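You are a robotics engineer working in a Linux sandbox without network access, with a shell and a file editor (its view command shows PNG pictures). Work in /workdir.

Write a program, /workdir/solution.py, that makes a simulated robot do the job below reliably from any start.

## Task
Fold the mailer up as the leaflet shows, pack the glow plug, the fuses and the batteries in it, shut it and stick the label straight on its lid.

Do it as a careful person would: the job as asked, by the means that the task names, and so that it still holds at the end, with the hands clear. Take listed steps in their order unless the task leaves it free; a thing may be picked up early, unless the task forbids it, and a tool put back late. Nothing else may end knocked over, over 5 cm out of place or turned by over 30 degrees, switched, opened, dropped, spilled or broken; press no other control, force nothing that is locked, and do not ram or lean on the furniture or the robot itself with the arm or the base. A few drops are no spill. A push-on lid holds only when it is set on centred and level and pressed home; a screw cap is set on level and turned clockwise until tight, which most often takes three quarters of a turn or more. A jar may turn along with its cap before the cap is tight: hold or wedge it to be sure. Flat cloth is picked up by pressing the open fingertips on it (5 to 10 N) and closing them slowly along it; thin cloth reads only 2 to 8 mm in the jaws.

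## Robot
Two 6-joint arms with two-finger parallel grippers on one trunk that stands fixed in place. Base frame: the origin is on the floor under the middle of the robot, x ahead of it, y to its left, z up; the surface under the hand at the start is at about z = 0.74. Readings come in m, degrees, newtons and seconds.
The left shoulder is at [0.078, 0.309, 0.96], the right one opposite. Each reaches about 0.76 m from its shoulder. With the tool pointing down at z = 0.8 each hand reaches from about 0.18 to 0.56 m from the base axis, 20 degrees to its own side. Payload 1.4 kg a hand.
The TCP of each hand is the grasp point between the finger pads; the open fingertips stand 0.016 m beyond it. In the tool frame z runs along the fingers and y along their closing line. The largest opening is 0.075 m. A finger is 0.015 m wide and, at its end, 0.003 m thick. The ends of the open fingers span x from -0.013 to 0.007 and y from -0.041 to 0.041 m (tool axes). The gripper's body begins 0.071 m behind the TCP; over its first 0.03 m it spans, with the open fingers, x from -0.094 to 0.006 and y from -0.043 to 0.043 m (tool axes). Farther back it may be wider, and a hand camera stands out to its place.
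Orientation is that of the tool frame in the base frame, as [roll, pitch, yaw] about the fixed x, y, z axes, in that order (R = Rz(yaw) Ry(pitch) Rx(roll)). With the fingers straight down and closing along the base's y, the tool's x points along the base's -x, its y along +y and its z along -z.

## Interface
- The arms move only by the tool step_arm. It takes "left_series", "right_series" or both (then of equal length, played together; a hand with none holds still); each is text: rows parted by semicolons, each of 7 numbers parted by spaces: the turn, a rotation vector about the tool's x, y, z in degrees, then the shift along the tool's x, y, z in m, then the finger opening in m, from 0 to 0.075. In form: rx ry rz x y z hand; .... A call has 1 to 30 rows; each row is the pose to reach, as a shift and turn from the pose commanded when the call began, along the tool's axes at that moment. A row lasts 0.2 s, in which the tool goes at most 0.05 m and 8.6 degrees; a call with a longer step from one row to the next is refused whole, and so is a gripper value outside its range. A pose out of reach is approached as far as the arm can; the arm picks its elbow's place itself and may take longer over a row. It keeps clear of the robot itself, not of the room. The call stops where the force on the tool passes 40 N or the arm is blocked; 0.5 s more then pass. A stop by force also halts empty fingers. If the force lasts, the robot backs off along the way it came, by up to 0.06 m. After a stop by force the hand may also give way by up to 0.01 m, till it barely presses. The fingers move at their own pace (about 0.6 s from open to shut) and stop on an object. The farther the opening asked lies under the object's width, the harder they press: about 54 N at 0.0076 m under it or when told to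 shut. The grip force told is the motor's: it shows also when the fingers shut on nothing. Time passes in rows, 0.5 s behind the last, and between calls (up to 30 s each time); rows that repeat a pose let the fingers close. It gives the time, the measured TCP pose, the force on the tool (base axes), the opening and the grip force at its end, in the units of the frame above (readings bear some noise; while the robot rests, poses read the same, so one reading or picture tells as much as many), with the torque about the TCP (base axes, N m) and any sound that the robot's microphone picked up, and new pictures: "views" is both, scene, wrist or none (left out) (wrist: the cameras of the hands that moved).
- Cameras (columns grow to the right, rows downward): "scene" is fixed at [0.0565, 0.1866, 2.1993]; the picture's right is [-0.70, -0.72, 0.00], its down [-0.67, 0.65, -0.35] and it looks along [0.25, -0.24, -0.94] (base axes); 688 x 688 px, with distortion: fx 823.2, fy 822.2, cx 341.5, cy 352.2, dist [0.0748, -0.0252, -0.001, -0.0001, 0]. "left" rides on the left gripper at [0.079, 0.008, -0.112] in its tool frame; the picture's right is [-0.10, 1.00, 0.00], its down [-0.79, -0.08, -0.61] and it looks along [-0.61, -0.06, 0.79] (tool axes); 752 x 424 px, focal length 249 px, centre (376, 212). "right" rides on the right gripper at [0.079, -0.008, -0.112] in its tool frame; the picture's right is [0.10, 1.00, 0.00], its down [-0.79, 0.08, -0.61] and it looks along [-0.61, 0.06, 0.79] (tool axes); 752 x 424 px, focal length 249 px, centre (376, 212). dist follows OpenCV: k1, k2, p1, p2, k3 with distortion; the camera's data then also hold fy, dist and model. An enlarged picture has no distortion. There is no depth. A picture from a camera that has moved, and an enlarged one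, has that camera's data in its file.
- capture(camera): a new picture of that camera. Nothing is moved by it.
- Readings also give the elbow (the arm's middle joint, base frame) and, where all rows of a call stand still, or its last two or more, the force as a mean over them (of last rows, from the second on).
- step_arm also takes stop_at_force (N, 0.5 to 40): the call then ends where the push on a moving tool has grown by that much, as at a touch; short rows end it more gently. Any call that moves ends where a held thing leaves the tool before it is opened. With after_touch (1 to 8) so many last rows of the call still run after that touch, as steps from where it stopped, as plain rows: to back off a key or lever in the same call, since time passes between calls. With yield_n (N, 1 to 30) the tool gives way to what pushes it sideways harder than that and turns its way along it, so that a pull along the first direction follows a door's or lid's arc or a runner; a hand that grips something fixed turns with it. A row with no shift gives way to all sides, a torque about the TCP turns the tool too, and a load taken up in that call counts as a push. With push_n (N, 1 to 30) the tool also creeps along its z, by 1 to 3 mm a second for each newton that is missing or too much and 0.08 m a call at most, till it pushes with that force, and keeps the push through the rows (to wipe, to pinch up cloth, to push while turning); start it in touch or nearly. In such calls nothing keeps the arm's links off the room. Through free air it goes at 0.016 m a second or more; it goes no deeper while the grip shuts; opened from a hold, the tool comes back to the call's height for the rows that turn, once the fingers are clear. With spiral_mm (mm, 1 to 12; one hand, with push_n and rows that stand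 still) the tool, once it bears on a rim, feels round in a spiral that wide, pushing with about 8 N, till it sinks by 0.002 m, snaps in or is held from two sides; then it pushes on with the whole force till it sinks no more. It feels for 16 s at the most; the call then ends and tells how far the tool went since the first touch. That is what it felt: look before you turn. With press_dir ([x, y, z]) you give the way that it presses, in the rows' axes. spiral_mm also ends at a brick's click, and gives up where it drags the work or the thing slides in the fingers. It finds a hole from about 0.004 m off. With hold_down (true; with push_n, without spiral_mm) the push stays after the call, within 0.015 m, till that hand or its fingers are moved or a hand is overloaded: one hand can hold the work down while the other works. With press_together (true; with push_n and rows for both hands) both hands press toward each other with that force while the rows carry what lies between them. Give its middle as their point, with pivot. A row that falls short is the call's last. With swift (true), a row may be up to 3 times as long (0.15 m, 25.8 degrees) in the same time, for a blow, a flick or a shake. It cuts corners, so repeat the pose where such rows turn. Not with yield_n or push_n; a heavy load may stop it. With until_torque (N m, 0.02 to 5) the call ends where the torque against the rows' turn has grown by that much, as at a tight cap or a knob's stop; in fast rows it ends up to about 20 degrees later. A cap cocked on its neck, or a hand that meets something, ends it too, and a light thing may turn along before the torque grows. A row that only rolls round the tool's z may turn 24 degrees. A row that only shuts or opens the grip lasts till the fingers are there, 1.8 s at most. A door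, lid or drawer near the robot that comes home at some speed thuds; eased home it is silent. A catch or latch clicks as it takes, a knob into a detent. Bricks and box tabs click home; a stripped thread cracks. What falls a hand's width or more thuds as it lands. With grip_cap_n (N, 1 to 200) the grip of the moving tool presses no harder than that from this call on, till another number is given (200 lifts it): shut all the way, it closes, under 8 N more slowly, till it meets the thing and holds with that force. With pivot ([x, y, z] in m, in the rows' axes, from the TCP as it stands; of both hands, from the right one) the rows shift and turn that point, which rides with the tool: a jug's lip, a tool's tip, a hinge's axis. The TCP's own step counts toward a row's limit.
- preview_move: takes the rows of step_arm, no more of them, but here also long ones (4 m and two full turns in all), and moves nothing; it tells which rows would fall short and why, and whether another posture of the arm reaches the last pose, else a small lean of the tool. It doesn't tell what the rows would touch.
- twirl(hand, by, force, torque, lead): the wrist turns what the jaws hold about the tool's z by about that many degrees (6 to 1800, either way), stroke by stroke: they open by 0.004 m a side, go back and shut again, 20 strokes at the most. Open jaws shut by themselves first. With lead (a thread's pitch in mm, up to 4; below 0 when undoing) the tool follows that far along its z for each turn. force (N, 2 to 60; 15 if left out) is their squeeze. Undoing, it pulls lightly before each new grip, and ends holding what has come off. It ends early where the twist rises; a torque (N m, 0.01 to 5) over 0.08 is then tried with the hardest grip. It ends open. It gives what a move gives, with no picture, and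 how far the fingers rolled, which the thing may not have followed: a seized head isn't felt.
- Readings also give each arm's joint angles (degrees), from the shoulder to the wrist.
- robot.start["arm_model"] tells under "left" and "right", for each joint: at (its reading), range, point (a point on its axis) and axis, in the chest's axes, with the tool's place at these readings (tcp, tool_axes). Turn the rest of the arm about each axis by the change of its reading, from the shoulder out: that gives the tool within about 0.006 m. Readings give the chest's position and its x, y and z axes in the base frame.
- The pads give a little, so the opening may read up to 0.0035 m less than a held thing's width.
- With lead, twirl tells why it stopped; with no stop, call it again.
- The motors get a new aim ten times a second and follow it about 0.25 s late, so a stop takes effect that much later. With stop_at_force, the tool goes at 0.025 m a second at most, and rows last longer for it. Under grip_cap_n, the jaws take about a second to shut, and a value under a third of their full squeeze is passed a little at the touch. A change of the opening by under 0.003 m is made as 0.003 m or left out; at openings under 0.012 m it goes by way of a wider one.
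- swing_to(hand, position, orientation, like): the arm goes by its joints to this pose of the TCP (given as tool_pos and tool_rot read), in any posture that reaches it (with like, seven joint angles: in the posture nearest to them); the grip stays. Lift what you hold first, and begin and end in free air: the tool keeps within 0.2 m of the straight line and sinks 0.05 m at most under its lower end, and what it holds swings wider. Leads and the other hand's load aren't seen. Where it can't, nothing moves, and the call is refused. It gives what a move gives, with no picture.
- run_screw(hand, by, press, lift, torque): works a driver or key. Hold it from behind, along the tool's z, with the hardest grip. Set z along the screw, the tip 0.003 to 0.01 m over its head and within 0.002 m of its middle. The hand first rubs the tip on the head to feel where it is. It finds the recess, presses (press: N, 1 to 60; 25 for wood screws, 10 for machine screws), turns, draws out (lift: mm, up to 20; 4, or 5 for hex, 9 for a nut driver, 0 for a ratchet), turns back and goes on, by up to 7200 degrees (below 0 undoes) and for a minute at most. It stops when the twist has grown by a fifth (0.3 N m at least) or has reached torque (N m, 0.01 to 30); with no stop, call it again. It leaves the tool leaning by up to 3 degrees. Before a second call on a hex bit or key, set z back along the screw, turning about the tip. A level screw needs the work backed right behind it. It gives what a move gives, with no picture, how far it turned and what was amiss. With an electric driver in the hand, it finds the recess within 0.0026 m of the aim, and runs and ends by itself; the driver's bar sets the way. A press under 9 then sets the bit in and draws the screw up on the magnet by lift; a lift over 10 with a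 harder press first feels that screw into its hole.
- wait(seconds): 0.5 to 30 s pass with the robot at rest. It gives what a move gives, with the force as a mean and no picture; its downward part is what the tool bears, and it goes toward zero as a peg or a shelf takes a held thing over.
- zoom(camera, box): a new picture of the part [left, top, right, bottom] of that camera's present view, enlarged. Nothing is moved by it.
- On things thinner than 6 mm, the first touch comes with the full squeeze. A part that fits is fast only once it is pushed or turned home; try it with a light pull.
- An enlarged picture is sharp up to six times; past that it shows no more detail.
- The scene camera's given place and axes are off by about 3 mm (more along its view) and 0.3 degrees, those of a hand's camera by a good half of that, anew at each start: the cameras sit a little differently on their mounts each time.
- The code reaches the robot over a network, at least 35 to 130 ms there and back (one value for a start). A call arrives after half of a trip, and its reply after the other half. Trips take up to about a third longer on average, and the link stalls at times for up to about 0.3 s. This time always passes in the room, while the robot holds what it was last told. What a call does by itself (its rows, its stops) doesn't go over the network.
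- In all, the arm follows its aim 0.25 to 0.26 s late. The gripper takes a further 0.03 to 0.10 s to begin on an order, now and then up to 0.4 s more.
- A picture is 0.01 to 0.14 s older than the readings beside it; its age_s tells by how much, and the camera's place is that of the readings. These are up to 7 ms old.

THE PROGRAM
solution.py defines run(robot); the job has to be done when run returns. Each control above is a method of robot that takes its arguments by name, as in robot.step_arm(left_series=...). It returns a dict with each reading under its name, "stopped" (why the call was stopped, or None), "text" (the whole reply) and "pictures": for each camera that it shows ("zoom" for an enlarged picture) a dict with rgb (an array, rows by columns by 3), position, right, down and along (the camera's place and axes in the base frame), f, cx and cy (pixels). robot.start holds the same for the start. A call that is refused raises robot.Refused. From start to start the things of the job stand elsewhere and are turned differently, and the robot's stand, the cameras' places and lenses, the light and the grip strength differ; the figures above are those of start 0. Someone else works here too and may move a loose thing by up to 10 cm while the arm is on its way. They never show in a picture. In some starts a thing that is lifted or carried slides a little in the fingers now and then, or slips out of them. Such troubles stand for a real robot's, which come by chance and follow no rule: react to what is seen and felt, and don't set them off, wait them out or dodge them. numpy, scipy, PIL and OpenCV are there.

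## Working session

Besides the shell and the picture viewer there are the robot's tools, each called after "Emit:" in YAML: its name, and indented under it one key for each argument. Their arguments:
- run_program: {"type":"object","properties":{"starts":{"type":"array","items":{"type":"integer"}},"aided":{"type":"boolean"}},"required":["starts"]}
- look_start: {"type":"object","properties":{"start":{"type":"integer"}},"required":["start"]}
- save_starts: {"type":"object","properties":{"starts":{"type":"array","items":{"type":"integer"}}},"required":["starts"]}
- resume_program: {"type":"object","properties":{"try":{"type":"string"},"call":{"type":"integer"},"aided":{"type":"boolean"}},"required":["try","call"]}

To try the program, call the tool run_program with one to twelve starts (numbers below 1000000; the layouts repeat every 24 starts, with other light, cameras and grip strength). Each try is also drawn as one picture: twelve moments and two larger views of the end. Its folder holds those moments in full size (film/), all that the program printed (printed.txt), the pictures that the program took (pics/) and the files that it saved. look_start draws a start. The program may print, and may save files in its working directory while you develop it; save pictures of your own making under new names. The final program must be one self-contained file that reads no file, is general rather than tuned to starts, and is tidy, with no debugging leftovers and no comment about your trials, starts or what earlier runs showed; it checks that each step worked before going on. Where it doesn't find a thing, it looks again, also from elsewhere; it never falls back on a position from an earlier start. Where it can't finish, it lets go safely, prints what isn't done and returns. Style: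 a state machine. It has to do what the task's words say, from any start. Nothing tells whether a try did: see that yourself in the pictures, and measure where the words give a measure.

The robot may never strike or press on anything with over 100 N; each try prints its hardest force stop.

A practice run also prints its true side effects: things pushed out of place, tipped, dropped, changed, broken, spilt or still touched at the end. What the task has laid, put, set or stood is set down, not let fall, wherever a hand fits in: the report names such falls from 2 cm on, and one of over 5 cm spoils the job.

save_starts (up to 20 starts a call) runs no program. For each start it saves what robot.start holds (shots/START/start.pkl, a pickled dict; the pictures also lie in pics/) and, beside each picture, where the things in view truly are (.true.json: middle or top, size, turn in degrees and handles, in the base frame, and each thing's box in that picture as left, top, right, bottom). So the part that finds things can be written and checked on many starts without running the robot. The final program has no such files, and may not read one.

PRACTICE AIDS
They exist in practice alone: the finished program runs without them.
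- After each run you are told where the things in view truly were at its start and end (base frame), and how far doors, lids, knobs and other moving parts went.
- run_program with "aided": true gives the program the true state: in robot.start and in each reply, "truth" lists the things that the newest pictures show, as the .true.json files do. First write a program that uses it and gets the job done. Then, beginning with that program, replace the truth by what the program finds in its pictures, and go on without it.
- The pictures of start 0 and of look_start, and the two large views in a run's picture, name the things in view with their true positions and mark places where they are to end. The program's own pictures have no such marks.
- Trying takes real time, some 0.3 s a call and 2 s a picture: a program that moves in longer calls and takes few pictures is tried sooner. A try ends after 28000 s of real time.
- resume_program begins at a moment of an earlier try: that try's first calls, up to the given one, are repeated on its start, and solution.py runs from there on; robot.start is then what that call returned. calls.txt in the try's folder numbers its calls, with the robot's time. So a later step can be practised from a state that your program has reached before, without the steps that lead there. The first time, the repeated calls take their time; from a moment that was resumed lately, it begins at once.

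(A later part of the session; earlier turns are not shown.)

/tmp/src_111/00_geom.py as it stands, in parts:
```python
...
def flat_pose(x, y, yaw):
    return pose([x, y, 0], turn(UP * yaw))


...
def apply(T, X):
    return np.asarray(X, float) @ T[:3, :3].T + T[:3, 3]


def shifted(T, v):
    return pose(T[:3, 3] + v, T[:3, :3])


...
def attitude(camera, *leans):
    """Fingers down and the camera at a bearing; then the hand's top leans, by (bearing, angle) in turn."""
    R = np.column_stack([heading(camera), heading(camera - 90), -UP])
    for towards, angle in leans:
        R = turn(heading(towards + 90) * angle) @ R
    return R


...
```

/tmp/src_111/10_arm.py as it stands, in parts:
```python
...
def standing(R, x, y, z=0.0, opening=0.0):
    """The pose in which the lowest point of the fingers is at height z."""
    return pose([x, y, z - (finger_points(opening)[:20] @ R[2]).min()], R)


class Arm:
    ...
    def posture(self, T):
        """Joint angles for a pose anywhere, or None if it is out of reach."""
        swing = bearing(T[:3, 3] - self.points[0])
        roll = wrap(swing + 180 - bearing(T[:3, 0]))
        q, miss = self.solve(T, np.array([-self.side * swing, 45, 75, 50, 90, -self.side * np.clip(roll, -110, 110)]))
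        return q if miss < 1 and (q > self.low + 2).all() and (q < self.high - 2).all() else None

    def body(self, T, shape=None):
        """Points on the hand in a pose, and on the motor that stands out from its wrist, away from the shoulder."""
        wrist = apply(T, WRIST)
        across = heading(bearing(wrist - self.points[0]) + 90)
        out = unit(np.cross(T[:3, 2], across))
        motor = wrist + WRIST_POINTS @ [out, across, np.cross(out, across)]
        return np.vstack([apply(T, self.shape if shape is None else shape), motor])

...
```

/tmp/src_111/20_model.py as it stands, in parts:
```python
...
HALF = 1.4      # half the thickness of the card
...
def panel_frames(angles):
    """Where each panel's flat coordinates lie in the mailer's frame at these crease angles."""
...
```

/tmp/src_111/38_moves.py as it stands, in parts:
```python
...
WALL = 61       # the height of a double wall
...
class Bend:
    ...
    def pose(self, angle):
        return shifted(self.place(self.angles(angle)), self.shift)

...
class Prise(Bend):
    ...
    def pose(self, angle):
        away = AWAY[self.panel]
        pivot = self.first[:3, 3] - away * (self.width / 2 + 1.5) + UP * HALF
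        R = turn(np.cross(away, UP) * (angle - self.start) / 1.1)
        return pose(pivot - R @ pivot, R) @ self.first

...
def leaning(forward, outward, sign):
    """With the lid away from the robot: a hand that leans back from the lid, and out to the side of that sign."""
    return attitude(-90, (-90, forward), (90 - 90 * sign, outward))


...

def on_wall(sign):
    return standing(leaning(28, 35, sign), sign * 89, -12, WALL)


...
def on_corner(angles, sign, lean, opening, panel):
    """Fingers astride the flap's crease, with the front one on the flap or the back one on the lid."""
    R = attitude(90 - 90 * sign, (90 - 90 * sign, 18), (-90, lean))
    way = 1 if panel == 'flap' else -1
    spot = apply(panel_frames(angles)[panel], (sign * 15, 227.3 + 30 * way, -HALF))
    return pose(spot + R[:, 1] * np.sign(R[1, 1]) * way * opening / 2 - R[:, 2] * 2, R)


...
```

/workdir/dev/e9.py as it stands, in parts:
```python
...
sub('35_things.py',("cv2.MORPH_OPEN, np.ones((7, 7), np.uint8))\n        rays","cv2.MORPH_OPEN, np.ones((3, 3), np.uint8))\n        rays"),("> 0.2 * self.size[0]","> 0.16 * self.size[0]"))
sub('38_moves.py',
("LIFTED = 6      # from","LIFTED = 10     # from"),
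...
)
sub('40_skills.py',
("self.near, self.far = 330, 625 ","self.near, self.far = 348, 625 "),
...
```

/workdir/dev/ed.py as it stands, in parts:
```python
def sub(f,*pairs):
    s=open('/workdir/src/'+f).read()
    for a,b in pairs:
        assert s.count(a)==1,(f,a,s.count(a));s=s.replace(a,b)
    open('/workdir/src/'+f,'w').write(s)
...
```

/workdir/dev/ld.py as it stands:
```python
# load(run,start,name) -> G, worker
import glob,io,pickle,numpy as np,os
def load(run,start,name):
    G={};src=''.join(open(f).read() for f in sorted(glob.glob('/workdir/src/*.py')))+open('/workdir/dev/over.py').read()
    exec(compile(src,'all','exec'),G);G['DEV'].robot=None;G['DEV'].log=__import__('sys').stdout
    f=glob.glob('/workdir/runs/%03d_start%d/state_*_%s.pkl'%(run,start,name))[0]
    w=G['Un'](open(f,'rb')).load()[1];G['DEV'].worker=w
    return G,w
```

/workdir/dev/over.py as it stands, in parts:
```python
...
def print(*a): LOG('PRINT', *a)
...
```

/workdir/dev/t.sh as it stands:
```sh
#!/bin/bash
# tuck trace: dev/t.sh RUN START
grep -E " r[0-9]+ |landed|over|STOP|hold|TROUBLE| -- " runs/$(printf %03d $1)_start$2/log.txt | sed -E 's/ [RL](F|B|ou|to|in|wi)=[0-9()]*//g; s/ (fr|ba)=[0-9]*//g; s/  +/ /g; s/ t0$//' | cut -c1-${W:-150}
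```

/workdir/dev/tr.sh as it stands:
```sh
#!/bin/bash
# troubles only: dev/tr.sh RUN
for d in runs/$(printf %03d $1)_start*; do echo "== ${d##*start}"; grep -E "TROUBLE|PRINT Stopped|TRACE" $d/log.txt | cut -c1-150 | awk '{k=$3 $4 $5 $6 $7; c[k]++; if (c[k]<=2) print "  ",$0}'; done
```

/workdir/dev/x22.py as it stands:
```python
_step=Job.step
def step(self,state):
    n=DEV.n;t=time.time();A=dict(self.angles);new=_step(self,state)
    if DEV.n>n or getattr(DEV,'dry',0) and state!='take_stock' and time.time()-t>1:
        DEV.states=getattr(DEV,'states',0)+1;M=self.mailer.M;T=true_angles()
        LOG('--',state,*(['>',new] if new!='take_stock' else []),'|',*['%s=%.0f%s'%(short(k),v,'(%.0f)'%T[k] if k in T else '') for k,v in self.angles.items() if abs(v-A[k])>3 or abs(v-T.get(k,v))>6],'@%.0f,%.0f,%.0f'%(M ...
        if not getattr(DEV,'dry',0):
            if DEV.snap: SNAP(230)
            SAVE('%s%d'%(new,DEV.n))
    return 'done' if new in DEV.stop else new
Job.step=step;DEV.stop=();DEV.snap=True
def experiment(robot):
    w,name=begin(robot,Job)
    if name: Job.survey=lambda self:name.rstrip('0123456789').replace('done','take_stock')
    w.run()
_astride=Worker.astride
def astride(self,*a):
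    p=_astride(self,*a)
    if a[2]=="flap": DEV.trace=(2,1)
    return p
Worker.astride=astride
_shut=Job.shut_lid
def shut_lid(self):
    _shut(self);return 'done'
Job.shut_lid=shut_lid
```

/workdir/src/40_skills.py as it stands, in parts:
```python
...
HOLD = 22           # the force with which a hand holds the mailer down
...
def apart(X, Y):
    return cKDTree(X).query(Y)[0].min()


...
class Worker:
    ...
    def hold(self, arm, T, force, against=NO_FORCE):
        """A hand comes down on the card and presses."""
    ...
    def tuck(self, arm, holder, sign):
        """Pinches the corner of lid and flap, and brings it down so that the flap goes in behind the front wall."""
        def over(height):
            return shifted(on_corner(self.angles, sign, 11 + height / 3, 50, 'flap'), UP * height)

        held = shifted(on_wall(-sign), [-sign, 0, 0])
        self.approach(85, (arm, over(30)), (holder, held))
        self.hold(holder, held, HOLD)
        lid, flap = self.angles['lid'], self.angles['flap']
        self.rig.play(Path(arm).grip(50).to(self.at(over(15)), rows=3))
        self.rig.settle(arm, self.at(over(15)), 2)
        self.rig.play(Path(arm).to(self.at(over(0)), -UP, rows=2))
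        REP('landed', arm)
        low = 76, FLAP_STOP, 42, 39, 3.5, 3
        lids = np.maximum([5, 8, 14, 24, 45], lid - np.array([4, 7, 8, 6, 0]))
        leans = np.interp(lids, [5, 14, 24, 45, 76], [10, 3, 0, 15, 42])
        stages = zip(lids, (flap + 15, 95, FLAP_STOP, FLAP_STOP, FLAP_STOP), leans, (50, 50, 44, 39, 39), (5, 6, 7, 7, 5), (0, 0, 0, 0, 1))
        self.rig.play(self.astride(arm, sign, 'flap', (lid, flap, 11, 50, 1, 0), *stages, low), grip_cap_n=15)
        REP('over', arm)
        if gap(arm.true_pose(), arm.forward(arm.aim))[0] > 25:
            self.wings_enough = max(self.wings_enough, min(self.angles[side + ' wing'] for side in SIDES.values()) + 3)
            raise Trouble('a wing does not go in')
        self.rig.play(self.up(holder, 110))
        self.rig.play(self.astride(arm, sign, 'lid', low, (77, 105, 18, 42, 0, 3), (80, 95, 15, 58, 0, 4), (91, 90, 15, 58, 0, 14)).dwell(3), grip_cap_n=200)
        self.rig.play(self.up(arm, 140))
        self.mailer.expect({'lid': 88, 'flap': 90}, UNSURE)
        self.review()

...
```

```bash
cd /workdir; cat > /tmp/t4.py <<'E'
import sys,builtins
sys.path.insert(0,'dev')
from ld import load
G,w=load(112,121,'take_stock901')
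globals().update(G); print=builtins.print
def oc(angles, sign, lean, opening, panel,x,side):
    R = attitude(90 - 90 * sign, (90 - 90 * sign, side), (-90, lean))
    way = 1 if panel == 'flap' else -1
    spot = apply(panel_frames(angles)[panel], (sign * x, 227.3 + 30 * way, -HALF))
    return pose(spot + R[:, 1] * np.sign(R[1, 1]) * way * opening / 2 - R[:, 2] * 2, R)
for M in (flat_pose(420,-10,-90),flat_pose(440,8,-90)):
 for x,side,out in ((15,18,35),(-10,18,35),(-10,28,45),(-20,28,45),(-20,35,50)):
  H=M@standing(leaning(28, out, -1), -90, -12, WALL)
  o=[]
  for l,f,lean,op in ((0,55,21,50),(0,55,11,50),(14,116,3,44),(24,116,0,39),(45,116,15,39),(52,55,11,50),(76,116,42,39)):
    T=M@oc({**w.angles,'lid':l,'flap':f},1,lean,op,'flap',x,side)
    q=w.right.posture(T)
    o.append((round(apart(w.right.body(T),w.left.body(H))),-1 if q is None else round(min((q-w.right.low).min(),(w.right.high-q).min()))))
  print(x,side,out,w.left.posture(H) is not None,o)
E
python3 /tmp/t4.py
```

```text
15 18 35 True [(97, 42), (97, 26), (89, 28), (83, 28), (64, 57), (73, 51), (50, 43)]
-10 18 35 True [(72, 37), (73, 18), (69, 26), (62, 27), (44, 56), (55, 50), (29, 48)]
-10 28 45 True [(121, 48), (124, 33), (106, 37), (99, 38), (77, 66), (85, 61), (60, 40)]
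-20 28 45 True [(111, 46), (115, 30), (97, 37), (91, 38), (69, 66), (75, 60), (51, 42)]
-20 35 50 True [(131, 53), (131, 39), (108, 45), (98, 46), (80, 66), (89, 66), (67, 38)]
15 18 35 True [(100, 33), (101, 10), (89, 19), (83, 23), (64, 54), (73, 49), (50, 50)]
-10 18 35 True [(75, 25), (78, -1), (69, 10), (62, 15), (44, 52), (55, 47), (29, 55)]
-10 28 45 True [(125, 39), (127, 20), (106, 28), (99, 31), (77, 63), (85, 58), (60, 47)]
-20 28 45 True [(115, 36), (117, 16), (97, 25), (91, 29), (69, 61), (75, 58), (51, 49)]
-20 35 50 True [(131, 44), (131, 27), (108, 35), (98, 38), (80, 68), (89, 66), (67, 44)]
```

```bash
cd /workdir; cat > /tmp/e5.py <<'E'
import sys; sys.path.insert(0,'dev')
from ed import sub,cut
sub('40_skills.py',
("held = shifted(on_wall(-sign), [-sign, 0, 0])","held = on_wall(-sign, 44)"),
("self.hold(holder, held, HOLD)\n        lid","self.hold(holder, held, HOLD + 4)\n        lid"))
sub('38_moves.py',('''def on_wall(sign):
    return standing(leaning(28, 35, sign), sign * 89, -12, WALL)''','''def on_wall(sign, lean=35):
    return standing(leaning(28, lean, sign), sign * 89, -12, WALL)'''),
('''    R = attitude(90 - 90 * sign, (90 - 90 * sign, 18), (-90, lean))
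    way = 1 if panel == 'flap' else -1
    spot = apply(panel_frames(angles)[panel], (sign * 15, 227.3 + 30 * way, -HALF))
    return pose(spot + R[:, 1] * np.sign(R[1, 1]) * way * opening / 2 - R[:, 2] * 2, R)''','''    R = attitude(90 - 90 * sign, (90 - 90 * sign, 27), (-90, lean))
    way = 1 if panel == 'flap' else -1
    spot = apply(panel_frames(angles)[panel], (sign * -18, 227.3 + 30 * way, -HALF))
    return pose(spot + R[:, 1] * np.sign(R[1, 1]) * way * opening / 2 - R[:, 2] * 3, R)'''))
E
python3 /tmp/e5.py && python3 dev/mk.py x22.py 112@121:take_stock901 112@121:take_stock919 && echo ok
```

```text
112_start121 state_121_13129_take_stock901.pkl
112_start121 state_121_13431_take_stock919.pkl
ok
```

Emit:
resume_program:
  try: "112_start121"
  call: 919
  aided: true

```text
start 121: the program ran to its end; ended at 1388 s after 29 calls; force stops 0; side effects: none; picture: runs/116_start121/film.png
truly, at the start (base frame, m): mailer middle [0.558, 0.131, 0.741], turned 53.0 degrees; glow plug middle [0.566, 0.414, 0.749], turned 141.0 degrees; mailer inside top [0.554, 0.133, 0.743], turned 53.0 degrees; fuses middle [0.433, 0.421, 0.748], turned 69.0 degrees; batteries middle [0.298, 0.352, 0.748], turned 57.0 degrees; label middle [0.406, -0.225, 0.815], turned -120.0 degrees; mailer tuck flap middle [0.358, 0.281, 0.741], turned to -0.0 degrees (shut 90.0, open 0.0); mailer lid middle [0.422, 0.233, 0.741], turned to -0.0 degrees (shut 90.0, open 0.0); mailer left lid wing middle [0.359, 0.15, 0.741], turned to 0.0 degrees (shut 90.0, open 0.0); mailer left inner wall middle [0.446, -0.018, 0.741], turned to 0.0 degrees (shut 90.0, open 0.0); mailer left back ear middle [0.421, 0.089, 0.741], turned to 0.0 degrees (shut 90.0, open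 0.0); mailer left wall top middle [0.465, 0.007, 0.741], turned to 0.0 degrees (shut 90.0, open 0.0); mailer left outer wall middle [0.484, 0.033, 0.741], turned to -0.0 degrees (shut 90.0, open 0.0); mailer right lid wing middle [0.483, 0.316, 0.741], turned to 0.0 degrees (shut 90.0, open 0.0); mailer back wall middle [0.489, 0.182, 0.741], turned to -0.0 degrees (shut 90.0, open 0.0); label feeder middle [0.441, -0.245, 0.777], turned -120.0 degrees
truly, at the end (base frame, m): label middle [0.406, -0.225, 0.815], turned -120.0 degrees; label feeder middle [0.441, -0.245, 0.777], turned -120.0 degrees; mailer right wall top middle [0.439, -0.092, 0.8], turned to 82.7 degrees (shut 90.0, open 0.0); mailer right front ear middle [0.407, -0.091, 0.769], turned to 89.5 degrees (shut 90.0, open 0.0); mailer left wall top middle [0.442, 0.089, 0.8], turned to 86.9 degrees (shut 90.0, open 0.0); mailer left front ear middle [0.41, 0.089, 0.769], turned to 89.5 degrees (shut 90.0, open 0.0); mailer right outer wall middle [0.439, -0.095, 0.771], turned to 89.6 degrees (shut 90.0, open 0.0); mailer right inner wall middle [0.439, -0.088, 0.772], turned to 96.5 degrees (shut 90.0, open 0.0); mailer left outer wall middle [0.442, 0.092, 0.771], turned to 89.5 degrees (shut 90.0, open 0.0); mailer right lid wing middle [0.44, -0.081, 0.776], turned to 98.0 degrees (shut 90.0, open 0.0); mailer left inner wall middle [0.442, 0.085, 0.771], turned to 92.4 degrees (shut 90.0, open 0.0); mailer left lid wing middle [0.442, 0.077, 0.776], turned to 99.9 degrees (shut 90.0, open 0.0); mailer front wall middle [0.384, -0.001, 0.77], turned to 89.3 degrees (shut 90.0, open 0.0); mailer tuck flap middle [0.387, -0.001, 0.769], turned to 88.0 degrees (shut 90.0, open 0.0); mailer lid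 middle [0.441, -0.002, 0.797], turned to 91.5 degrees (shut 90.0, open 0.0); mailer back wall middle [0.497, -0.002, 0.771], turned to 90.9 degrees (shut 90.0, open 0.0)
truly, parts that move: mailer tuck flap turns from 90 (shut) to 0 (open) degrees: -0 at the start, -0 to 116.3 on the way, 88 at the end; mailer lid turns from 90 (shut) to 0 (open) degrees: -0 at the start, -0 to 91.5 on the way, 91.5 at the end; mailer left lid wing turns from 90 (shut) to 0 (open) degrees: 0 at the start, 0 to 100 on the way, 99.9 at the end; mailer left inner wall turns from 90 (shut) to 0 (open) degrees: 0 at the start, 0 to 92.5 on the way, 92.4 at the end; mailer left back ear turns from 90 (shut) to 0 (open) degrees: 0 at the start, 0 to 0 on the way, 0 at the end; mailer left wall top turns from 90 (shut) to 0 (open) degrees: 0 at the start, 0 to 86.9 on the way, 86.9 at the end; mailer left outer wall turns from 90 (shut) to 0 (open) degrees: -0 at the start, -0 to 90.5 on the way, 89.5 at the end; mailer right lid wing turns from 90 (shut) to 0 (open) degrees: 0 at the start, 0 to 98.1 on the way, 98 at the end
```

```bash
cd /workdir; dev/t.sh 116 121
```

```text
1356.4 hold l [-87.5 -17.1 58. ] aim [-89. -12. 65.1] F [-2.9 0.4 25.7] | li=50 fl=51 @444,-1,-92
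1359.8 landed r [-15.1 -39.1 125.6] aim [-16.6 -38.3 128.3] F [ 2.6 -3.4 -0.6] w 49.9 | li=52 fl=54 @444,-1,-92
1361.2 r2 r [ -9.8 -34.7 121.5] aim [-16.6 -32.7 130.8] F [-2.8 2.7 0.8] w 49.9 | li=53 fl=69 @444,-1,-92
1362.0 r3 r [ -8. -29.8 118.6] aim [-16.6 -29.1 127.3] F [ 1.6 -6.1 0.8] w 50.0 | li=53 fl=77 @444,-1,-92
1362.8 r4 r [ -7.8 -26.5 114.7] aim [-16.6 -24.7 124.2] F [ 1.9 -6.9 0.9] w 50.0 | li=53 fl=86 @444,-1,-92
1363.6 r5 r [ -7.8 -24.3 109.9] aim [-16.6 -19.8 121.5] F [ 2.4 -6.9 0.7] w 50.0 | li=54 fl=92 @444,-1,-92
1364.9 r6 r [ -8. -22.3 104.4] aim [-16.6 -15.9 118.2] F [ 2.1 -8.3 1.4] w 47.3 | li=56 fl=100 @444,-1,-91
1366.2 r7 r [ -7.6 -20. 100.4] aim [-16.6 -11.5 115.7] F [ 2.2 -7.9 1.6] w 44.6 | li=58 fl=108 @444,-1,-91
1367.0 r8 r [ -8.2 -19.8 99.8] aim [-16.6 -15.8 112.5] F [-1.6 0.7 1.6] w 37.4 | li=59 fl=116 @444,-1,-91
1367.8 r9 r [ -8.7 -23.8 93.7] aim [-16.6 -20.8 104.4] F [-1.1 1.7 1. ] w 37.3 | li=64 fl=116 @444,-1,-91
1369.1 r10 r [ -8.6 -29.3 85.1] aim [-16.6 -24.4 95.7] F [-2.2 0.5 0.8] w 38.2 | li=70 fl=109 @444,-1,-91
1369.9 r11 r [ -9. -32.1 77.3] aim [-16.6 -28. 87. ] F [-3.1 1.5 -0.7] w 38.3 | li=75 fl=108 @444,-1,-91
1370.7 r12 r [ -8.9 -34.5 72.1] aim [-16.6 -29.7 77.8] F [ 1.5 -3. 6.1] w 37.6 | li=78 fl=107 @444,-1,-91
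1371.5 r13 r [ -9.3 -32.1 69.9] aim [-16.6 -31.5 68.6] F [ 3.5 -4.7 10.7] w 37.4 | li=80 fl=116 @444,-1,-91
1371.5 over r [ -9.3 -32.1 69.9] aim [-16.6 -31.5 68.6] F [ 3.5 -4.7 10.7] w 37.4 | li=80 fl=116 @444,-1,-91
1384.1 -- shut_lid > done | li=93(92) fl=90(88) @438,-4,-91 @441,-2,-91 t0 c948
```

```bash
cd /workdir && ls && ls src dev && wc -l src/* && dev/tr.sh 112 | head -80
```

```text
dev
fit
obs
old
pics
runs
shots
solution.py
src
start0
dev:
a.png
an3.py
an4.py
an6.py
b.png
b.sh
cal.pkl
chk.py
dry.py
dryall.sh
dryr.py
drysum.sh
e1.py
e2.py
e3.py
e4.py
e5.py
e6.py
e7.py
e8.py
e9.py
ed.py
elb.sh
harv.py
k.py
ld.py
lg.sh
lga.sh
lgb.sh
lib.py
m0.png
m1.png
m2.png
m3.png
mk.py
mont.py
ob.py
ob2.py
off.py
ov.sh
over.py
pic.py
r1.py
rect.py
replay.py
rmap.py
rolls.sh
rv.sh
sheet.py
t.sh
t1.py
t10.py
t11.py
t12.py
t13.py
t14.py
t15.py
t16.py
t17.py
t18.py
t19.py
t2.py
t20.py
t21.py
t22.py
t23.py
t24.py
t25.py
t26.py
t27.py
t28.py
t29.py
t3.py
t30.py
t31.py
t32.py
t33.py
t34.py
t35.py
t36.py
t37.py
t38.py
t39.py
t4.py
t40.py
t41.py
t42.py
t5.py
t6.py
t7.py
t8.py
t9.py
tr.sh
v.sh
vis.py
vt.py
w.sh
warn.py
x1.py
x10.py
x11.py
x12.py
x13.py
x14.py
x15.py
x16.py
x17.py
x18.py
x19.py
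x2.py
x20.py
x21.py
x22.py
x3.py
x4.py
x5.py
x6.py
x7.py
x8.py
x9.py

src:
00_geom.py
10_arm.py
20_model.py
30_vision.py
35_things.py
38_moves.py
40_skills.py
45_goods.py
50_plan.py
60_job.py
   129 src/00_geom.py
   303 src/10_arm.py
    99 src/20_model.py
   322 src/30_vision.py
   133 src/35_things.py
   388 src/38_moves.py
   597 src/40_skills.py
   279 src/45_goods.py
   152 src/50_plan.py
   348 src/60_job.py
  2750 total
== 119
    57.4 TROUBLE move_carton Trouble('stopped in row 8 (left hand): the force on the tool passed its limit at 40 N (the readings are from after the stop)
   222.7 TROUBLE move_mailer Trouble('stopped in row 16 (right hand): the force on the tool passed its limit at 40 N (the readings are from after the sto
== 120
   1318.4 PRINT Stopped: peeling the label: it does not succeed
== 121
   1428.0 PRINT Stopped: shutting the lid: it does not succeed
== 122
   1107.8 TROUBLE set_carton_in Trouble('stopped in row 10 (left hand): the held thing left the tool; the commanded pose is now the measured one') 
   1674.7 PRINT Stopped: bending the right wing to 168 degrees: it does not succeed
== 123
   729.6 TROUBLE roll_sides Trouble('stopped in row 6 (right hand): the force on the tool passed its limit at 40 N (the readings are from after the stop)
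== 124
== 125
== 126
   1433.3 PRINT Stopped: moving the cartons: it does not succeed
== 127
   951.1 TROUBLE move_carton Trouble('stopped in row 6 (left hand): the arm was blocked; the commanded pose is now the measured one') 
   1014.1 TROUBLE move_carton Trouble('stopped in row 19 (left hand): the arm was blocked; the commanded pose is now the measured one') 
== 128
```

```bash
cd /workdir && cat src/50_plan.py src/60_job.py
```

```text
# ---------------------------------------------------------------- room to work in

CLOSING_PLACE = flat_pose(420, -10, -90)
AMPLE, ENOUGH = 24, 11              # the margin that a move is planned with, and that it is still made with


def legs(*stops):
    """Poses, close together, that lead from each stop to the next."""
    poses = [stops[0]]
    for A, B in zip(stops, stops[1:]):
        distance, angle = gap(A, B)
        poses += [blend(A, B, t) for t in np.linspace(0, 1, int(np.ceil(max(distance / 22, angle / 6) - 0.05)) + 1)[1:]]
    return poses


def card_points(angles, poses):
    """Points on the edges of the mailer in each of these poses."""
    X = edge_places(angles, slice(None, None, 4), np.zeros(len(EDGE_PANEL[::4])))[0]
    return np.array([apply(M, X) for M in poses])


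class Planner(Packer):
    """Finds the places at which the mailer can be worked on, and the ways to get it there and the cartons out of the way."""

    def __init__(self, robot):
        super().__init__(robot)
        self.side = 1           # where the lid lies while the front and the back wall are raised
        self.sites = {}         # by the name of a move: the mailer's place for it, and the points that it sweeps

    def swept(self, M, keys, angles):
        return np.vstack([self.hand[sign].body(M @ T) for sign, T in keys] + [card_points(angles, [M])[0]])

    def margin(self, M, keys, angles=None):
        """How well hands reach these poses with the mailer at M, and keep off the shelf and the feeder."""
        margins = []
        for sign, T in keys:
            arm = self.hand[sign]
            q = arm.posture(M @ T)
            if q is None:
                return -100
            margins.append(3 * np.minimum(q - arm.low, arm.high - q).min())
        X = self.swept(M, keys, angles or self.angles)
        return min(*margins, shelf_distance(X), self.label.distance(X).min())

    def site(self, moves, places, start):
        """The place at which the most of these moves can be made in a row, and their number."""
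        def merit(M):
            margins = []
            for move in moves:
                margins.append(self.margin(M, move.keys, move.bend.rest))
                if margins[-1] < AMPLE:
                    break
            good = [margin for margin in margins if margin >= AMPLE]
            distance, angle = gap(start, M)
            return len(good), min(good + [45] if good else margins) - distance / 12 - angle

        (count, _), M = max(((merit(M), M) for M in places), key=lambda entry: entry[0])
        return M, max(count, 1)

    def plan(self):
        """Chooses the mailer's places for all moves up to the rolled sides."""
        M = self.mailer.M
        self.near, self.far = min(self.near, M[0, 3] - 30), max(self.far, card_points(self.angles, [M])[..., 0].max() + 5)
        options = []
        for side in (1, -1):
            moves, angles = rehearse(self.angles, lambda angles: wall_move(angles, side, self.front_enough))
            places = [flat_pose(405, y, 90 - 90 * side) for y in range(-80, 161, 20)]
            first, count = self.site(moves, places, M) if moves else (M, 0)
            options.append(((count, -gap(M, first)[1]), side, moves, places))
        _, self.side, moves, places = max(options, key=lambda option: option[0])
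        if moves:
            angles['back'] = min(angles['back'], 57)        # the lid's weight draws it back
        stages = [(moves, places), (rehearse(angles, lambda angles: ear_move(angles) or side_move(angles))[0],
                                    [flat_pose(x, y, -90) for x in (400, 420) for y in range(40, 201, 20)])]
        for moves, places in stages:
            while moves:
                goal, count = self.site(moves, places, M)
                way = card_points(moves[0].bend.rest, self.course(M, goal, moves[0].bend.rest)).reshape(-1, 3)
                for move in moves[:count]:
                    X = np.vstack([way, self.swept(goal, move.keys, move.bend.rest)])
                    self.sites[move.name], way = (goal, X[X[:, 2] < 50]), way[:0]
                LOG('site', goal[:2, 3], bearing(goal[:3, 0]), [(short(move.bend.crease), move.goal, int(self.margin(goal, move.keys, move.bend.rest))) for move in moves[:count]])
                M, moves = goal, moves[count:]

    def course(self, M, goal, angles):
        """The mailer's poses on its way to a goal. Without a handle it slides or turns, and turns only where there is room."""
        def about(pivot):
            return [T @ inv(MIDDLE) for T in legs(start, pose(pivot, start[:3, :3]), pose(pivot, end[:3, :3]), end)]

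        if has_handle(angles):
            return legs(M, goal)
        start, end = M @ MIDDLE, goal @ MIDDLE
        distance, angle = gap(M, goal)
        if angle < (12 if distance > 25 else 4):
            return legs(M, shifted(M, (goal - M)[:3, 3]))
        pivots = [T[:3, 3] for T in (start, end) if 380 < T[0, 3] < 475 and -60 < T[1, 3] < 170]
        options = []
        for pivot in pivots + [(x, y, 0) for x in (390, 415, 440, 465) for y in range(-40, 161, 25)]:
            poses = about(pivot)
            X = card_points(angles, poses)
            lack = (np.maximum(0, 28 - self.label.distance(X).min(1)) + np.maximum(0, X[..., 0].max(1) - self.far)
                    + np.maximum(0, 160 - X[..., 0].min(1)))
            slides = [np.linalg.norm(T[:3, 3] - pivot) > 14 for T in (start, end)]
            options.append((len(poses) + 12 * sum(slides) + lack.sum() / 2, poses if slides[0] else about(start[:3, 3])))
        return min(options, key=lambda option: option[0])[1]

    def in_the_way(self, X):
        return [carton for carton in self.cartons if not carton.packed and carton.T is not None and carton.distance(X).min() < 24]

    def way_out(self, carton, zone, later):
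        """What it costs to drag a carton out of a zone, and better out of a later one too; and the fingers' poses for it."""
        card = card_points(self.angles, [self.mailer.M])[0]
        others = np.vstack([other.rim() for other in self.cartons if other is not carton and other.T is not None] + [UP * 1000])
        least = [min(limit, carton.distance(X).min() - 1) for X, limit in ((card, 6), (others, 12))]
        options = []
        for x in range(int(np.clip(carton.T[0, 3], 310, 365)), 580, 22):
            for y in range(170, 525, 22):
                way = legs(carton.T, pose([x, y, carton.height], carton.T[:3, :3]))
                near = [np.array([carton.distance(X, T).min() for T in way]) for X in (card, others)]
                if len(way) > 1 and near[0].min() >= max(least[0], 0.5):
                    lacks = [(38 - carton.distance(X, way[-1]).min()) * weight for X, weight in ((zone, 30), (later, 5), (others, 10))]
                    options.append((22 * len(way) + np.maximum(lacks, 0).sum() + 300 * (near[1].min() < least[1]), way))
        for cost, way in sorted(options, key=lambda option: option[0])[:40]:
            if self.carton_grasp(carton, way[-1]) is not None:
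                poses = self.dragging(carton, way)
                if poses:
                    return cost, poses
        return np.inf, None

    def label_plan(self):
        """The way of holding the label, and the mailer's place, that leave the most room for peeling and laying it."""
        M, options = self.mailer.M, []
        places = [M] + [pose([425, y, 0], M[:3, :3]) for y in (0, -45, -90, -130)]
        for style in [(camera, lean, tilt) for tilt in (56, 45, 35) for camera in (180, 0) for lean in (0, 20, -20, 40, -40)]:
            poses = [self.label.T @ stage[end][0] for stage in peeling(style) for end in (0, -1)]
            postures = [self.right.posture(T) for T in poses]
            if any(q is None for q in postures):
                continue
            reach = min(3 * np.minimum(postures - self.right.low, self.right.high - postures).min(),
                        shelf_distance(np.vstack([self.right.body(T, HAND_POINTS * [1, 1.35, 1]) for T in poses])))
            keys = [(1, T) for T in laying(style)[::3] + [shifted(laying(style)[0], UP * 45), BESIDE_LABEL]]
            keys += [(-1, T) for T in (on_label(3, 35), on_label(3, -36), shifted(on_label(3, 35), UP * 60))]
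            hands = apart(self.left.body(M @ on_label(-8, 36)), self.right.body(M @ laying(style)[-1]))
            for place in places:
                merit = min(reach, self.margin(place, keys), hands - 25, 30) - gap(M, place)[0] / 25 - abs(style[1]) / 8 - (56 - style[2]) ** 2 / 40
                options.append((merit, style, place))
        if not options:
            raise Trouble('the label is out of reach')
        LOG('label plan', max(options, key=lambda option: option[0])[:2])
        return max(options, key=lambda option: option[0])[1:]


# ---------------------------------------------------------------- the job

class GiveUp(Exception):
    """A step has failed too often."""


class Job(Planner):
    """The state machine. Each state does one thing and names the next state; take_stock goes by what has been seen."""

    def __init__(self, robot):
        super().__init__(robot)
        self.attempts = Counter()
        self.wanted = None          # the course on which the mailer is to be moved
        self.leeway = 1             # scales how far the mailer may lie from where it is wanted
        self.blocking = None        # the cartons to be moved, and the zone that they are to leave
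        self.inspected = False
        self.style = None           # how the label is held
        self.label_state = 'on the feeder'

    def run(self):
        state = 'survey'
        try:
            while state != 'done':
                state = self.step(state)
        except GiveUp as reason:
            print('Stopped:', reason)
            self.leave()
        for _, work in self.undone():
            print('Not done:', work)

    def step(self, state):
        try:
            return getattr(self, state)()
        except (Trouble, ValueError, self.rig.robot.Refused) as trouble:
            LOG('TROUBLE', state, repr(trouble), __import__('traceback').format_exc() if isinstance(trouble, ValueError) else '')
            self.leeway = 0.4 if isinstance(trouble, OutOfReach) else self.leeway
            self.attempt('trouble in ' + state, 8, str(trouble))
            return 'recover'

    def attempt(self, name, limit, reason='it does not succeed'):
        """Counts an attempt at something, and tells how many went before."""
        self.attempts[name] += 1
        if self.attempts[name] > limit:
            raise GiveUp('%s: %s' % (name, reason))
        return self.attempts[name] - 1

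    def undone(self):
        """The states whose work is not done, in their order, each with its work."""
        angles, shut = self.angles, self.angles['lid'] > 80
        steps = [('raise_walls', 'raising the front and the back wall', wall_move(angles, self.side, self.front_enough)),
                 ('fold_ears', 'folding the ears in', ear_move(angles)),
                 ('seat_tabs', 'pressing the tabs home', self.unseated()),
                 ('roll_sides', 'rolling the side walls in', side_move(angles)),
                 ('pack', 'packing the goods', not all(carton.packed for carton in self.cartons)),
                 ('fold_wings', 'folding the wings of the lid', not shut and wing_move(angles, self.wings_enough)),
                 ('fold_flap', 'folding the tuck flap', not shut and angles['flap'] < 42),
                 ('shut_lid', 'shutting the lid', not shut),
                 ('peel_label', 'peeling the label off', self.label_state == 'on the feeder'),
                 ('lay_label', 'laying the label on the lid', self.label_state in ('on the feeder', 'in the hand')),
                 ('smooth_label', 'sticking the label down straight', self.label_state != 'stuck')]
        return [(state, work) for state, work, pending in steps if pending]

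    def unseated(self):
        return [sign for sign in SIDES if rolled(self.angles, sign) and self.tabs[sign] < 2]

    def take_stock(self):
        return (self.undone() + [('finish', '')])[0][0]

    # -------- getting ready

    def survey(self):
        pictures = {name: Picture(data, name, self.rig.arms.get(name)) for name, data in self.rig.robot.start['pictures'].items()}
        self.mailer.place(450, 0, 0)
        self.mailer.place(*self.mailer.search(pictures['scene'], (450, 0, 0), 200, 180), 6, 3)
        self.mailer.observe(pictures['scene'])
        self.mailer.observe(pictures['left'], pictures['right'])
        for thing in self.things:
            self.spot(thing, pictures['scene'])
        for arm in self.hand.values():
            self.rig.swing_to(arm, arm.posture(pose([330, 250 * arm.side, 170], attitude(150 * arm.side))))
        self.look()
        return 'lay_plan'

    def lay_plan(self):
        missing = [thing for thing in self.things if thing.T is None]
        if missing:
            self.find(*missing)
            self.park(self.left, self.right)
        self.plan()
        return 'take_stock'

    def head_for(self, goal, X=None):
        """The state that brings the mailer nearer to a goal, or clears the way there and the points X of cartons."""
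        self.wanted = self.course(self.mailer.M, goal, self.angles)
        zone = card_points(self.angles, self.wanted).reshape(-1, 3)
        return self.clear(zone if X is None else np.vstack([zone, X])) or 'move_mailer'

    def clear(self, zone):
        """The state that clears a zone of cartons, or None if there are none in it."""
        self.blocking = self.in_the_way(zone), zone
        return 'move_carton' if self.blocking[0] else None

    def move_carton(self):
        self.attempt('moving the cartons', 24)
        cartons, zone = self.blocking
        later = np.vstack([zone] + [X for name, (_, X) in self.sites.items() if name not in self.attempts and not self.inspected])
        ways = [(*self.way_out(carton, zone, later), carton) for carton in cartons]
        _, poses, carton = min(ways, key=lambda way: way[0])
        if poses is None:
            raise Trouble('the %s cannot be moved' % carton.name)
        LOG('drag', carton.name, poses[0][:2, 3], poses[-1][:2, 3], [round(way[0]) for way in ways if way[1]])
        if self.right.true_pose()[1, 3] > -150:
            self.park(self.right)
        self.drag(carton, poses)
        return 'take_stock'

    def move_mailer(self):
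        self.attempt('moving the mailer', 20)
        LOG('move', self.wanted[0][:2, 3], bearing(self.wanted[0][:3, 0]), '->', self.wanted[-1][:2, 3], bearing(self.wanted[-1][:3, 0]))
        course = self.wanted
        self.leeway = max(self.leeway, 1) + 0.25 if len(course) < 4 else 1
        if len(course) < 2:
            return 'take_stock'
        turns = [gap(A, B)[1] > 0.1 for A, B in zip(course, course[1:])]
        leg = course[:(turns + [not turns[0]]).index(not turns[0]) + 1]
        if has_handle(self.angles):
            self.steer(course)
        elif turns[0]:
            self.swivel(leg)
        else:
            self.slide(leg)
        return 'take_stock'

    def lies_at(self, goal, distance, angle):
        """Whether the mailer lies within these bounds of a goal. Small corrections widen them, and a lack of reach narrows them."""
        return (gap(self.mailer.M, goal) < np.array([distance, angle]) * self.leeway).all()

    def make_room(self, move):
        """The state that makes room for a move, or None if it can be made where the mailer lies."""
        if move.name not in self.sites:
            return 'lay_plan'
        M, goal = self.mailer.M, self.sites[move.name][0]
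        if self.margin(goal, move.keys) < 3 and self.attempt('planning ' + move.name, np.inf) < 1:
            return 'lay_plan'
        needed = 0 if self.lies_at(goal, 12, 5) else ENOUGH / min(self.leeway, 1)
        if self.lies_at(goal, 6, 4) or self.lies_at(goal, np.inf, 13) and self.margin(M, move.keys) > needed:
            return self.clear(self.swept(M, move.keys, self.angles))
        return self.head_for(goal, self.swept(goal, move.keys, self.angles))

    def make_ready_to_close(self):
        """The state that brings the mailer to where it is packed and shut, or None if it is there."""
        return None if self.lies_at(CLOSING_PLACE, 20, 7) or self.angles['lid'] > 25 else self.head_for(CLOSING_PLACE)

    # -------- folding

    def make(self, move):
        if state := self.make_room(move):
            return state
        self.attempt(move.name, 5)
        if isinstance(move.bend, Roll):
            self.roll(move)
        elif isinstance(move.bend, Prise):
            self.prise(move)
        else:
            self.fold(move)
        return self.check(move)

    def check(self, move):
        """Takes a second look at a crease that does not clearly show the angle that a move was to leave it at."""
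        crease = move.bend.crease
        if abs(self.angles[crease] - move.bend.outcome(move.goal)[crease]) > 14 or self.mailer.doubt[crease] > 5:
            self.review(crease)
        return 'take_stock'

    def raise_walls(self):
        move = wall_move(self.angles, self.side, self.front_enough)
        if move.bend.crease == 'front' and self.attempts[move.name] > 2:
            self.front_enough = 55
        return self.make(move)

    def fold_ears(self):
        self.front_enough = 45      # handling the mailer lets the wall sag
        return self.make(ear_move(self.angles))

    def roll_sides(self):
        return self.make(side_move(self.angles))

    def seat_tabs(self):
        """Tabs that have not been heard to click are pressed home. If they stay silent throughout, they were home."""
        sign = self.unseated()[0]
        before = self.attempt('the tabs on the ' + SIDES[sign], 9)
        if before == 3:
            self.relock(self.hand[sign], sign)
        else:
            self.seat(self.hand[sign], sign, (0, -26, 10)[before % 3])
        if before >= 6 and rolled(self.angles, sign):
            self.tabs[sign] = 2
            self.count_tabs(sign)
        return 'take_stock'

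    # -------- packing

    def pack(self):
        if self.load:
            return 'set_carton_in' if self.lies_at(CLOSING_PLACE, 50, 14) else 'put_carton_back'
        if state := self.make_ready_to_close():
            return state
        loose = [carton for carton in self.cartons if not carton.packed]
        if not self.inspected or any(carton.T is None for carton in loose):
            self.park(self.left)
            self.go((self.right, self.at(shifted(on_wall(1), [60, -10, 90]))))
            self.find(*loose)
            self.inspected = True
        next_ones = loose[:1] if loose[0].in_front else loose
        for carton in next_ones:
            G = self.carton_grasp(carton, carton.T)
            if G is not None:
                self.attempt('picking up the ' + carton.name, 8)
                self.pick(carton, G)
                return 'pack'
        self.blocking = next_ones, card_points(self.angles, [self.mailer.M])[0]
        return 'move_carton'

    def set_carton_in(self):
        self.set_in()
        return 'check_packing'

    def put_carton_back(self):
        """Frees the hand for bringing back a mailer that has been moved."""
        carton = self.load[0]
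        self.put_back()
        self.find(carton)
        return 'take_stock'

    def check_packing(self):
        T = self.inspect()
        alone = not any(carton.packed for carton in self.cartons[1:])
        if T is not None and self.cartons[0].packed and alone and T[1, 3] > -24 and self.attempt('making room inside', 9) < 3:
            self.nudge(T)
            return 'check_packing'
        for carton in self.cartons:
            carton.T = None if carton.packed else carton.T
        return 'take_stock'

    # -------- shutting and labelling

    def fold_wings(self):
        if state := self.make_ready_to_close():
            return state
        move = wing_move(self.angles, self.wings_enough)
        if self.attempt(move.name, 7) % 2:
            self.wings_enough -= 3
        self.fold(move)
        return self.check(move)

    def fold_flap(self):
        if state := self.make_ready_to_close():
            return state
        self.attempt('folding the flap', 4)
        self.review('flap')
        self.crease_flap(self.right, self.left, 1)
        return 'take_stock'

    def shut_lid(self):
        if state := self.make_ready_to_close():
            return state
        self.attempt('shutting the lid', 4)
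        self.tuck(self.right, self.left, 1)
        return 'take_stock'

    def peel_label(self):
        self.style, place = self.label_plan()
        if not self.lies_at(place, 20, 5):
            return self.head_for(place)
        self.attempt('peeling the label', 6)
        self.park(self.left)
        if self.peel(self.style):
            self.label_state = 'in the hand'
        return 'take_stock'

    def lay_label(self):
        self.attempt('laying the label', 3)
        self.lay(self.style)
        self.label_state = 'on the lid'
        return 'take_stock'

    def smooth_label(self):
        self.attempt('smoothing the label', 2, 'it is not seen to lie straight on the lid')
        self.smooth()
        T = self.label_on_lid()
        if T is not None and abs(wrap(bearing(T[:3, 0]), 180)) < 10:
            self.label_state = 'stuck'
        return 'take_stock'

    def finish(self):
        self.park(self.left, self.right)
        self.look()
        return 'take_stock' if self.undone() else 'done'

    # -------- when something has gone wrong

    def let_go(self, arm):
        """A hand that carries nothing eases off, opens if it grips the card, and backs away along its fingers."""
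        path = Path(arm).to(arm.true_pose(), rows=2, within=np.inf)
        if arm.width > 1:
            path.grip(max(arm.opening, arm.width + 20)).dwell(3)
        back = np.clip(230 - path.pose[2, 3], 0, 85)
        self.rig.play(path.by(back * (UP / 4 - path.pose[:3, 2]), within=np.inf), grip_cap_n=200)
        self.rig.play(self.up(arm, 110))

    def recover(self):
        """Gets the hands clear and looks at everything afresh."""
        if self.load:
            self.rig.play(Path(self.left).grip(0).dwell(5), grip_cap_n=GENTLE)
            if self.left.width < 5:
                self.load, self.left.shape = None, HAND_POINTS
        busy = [self.left] * bool(self.load) + [self.right] * (self.label_state == 'in the hand')
        for arm in self.hand.values():
            if arm not in busy:
                self.let_go(arm)
        self.mailer.disturb(10, 4)
        self.review(*[name for name in WALLS + ('lid', 'flap') if self.angles['back'] > 8])
        if not self.sites:
            return 'lay_plan'
        if self.load:
            return 'take_stock'
        if self.inspected and not all(carton.packed for carton in self.cartons):
            self.inspected = False
            return 'check_packing'
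        self.find(*[carton for carton in self.cartons if not carton.packed])
        return 'take_stock'

    def leave(self):
        """Sets down what is held, and takes the hands away."""
        try:
            if self.load:
                self.put_back()
            for arm in self.hand.values():
                self.let_go(arm)
            self.park(self.left, self.right)
        except (Trouble, self.rig.robot.Refused) as trouble:
            print('The hands are not clear:', trouble)


def run(robot):
    Job(robot).run()
```

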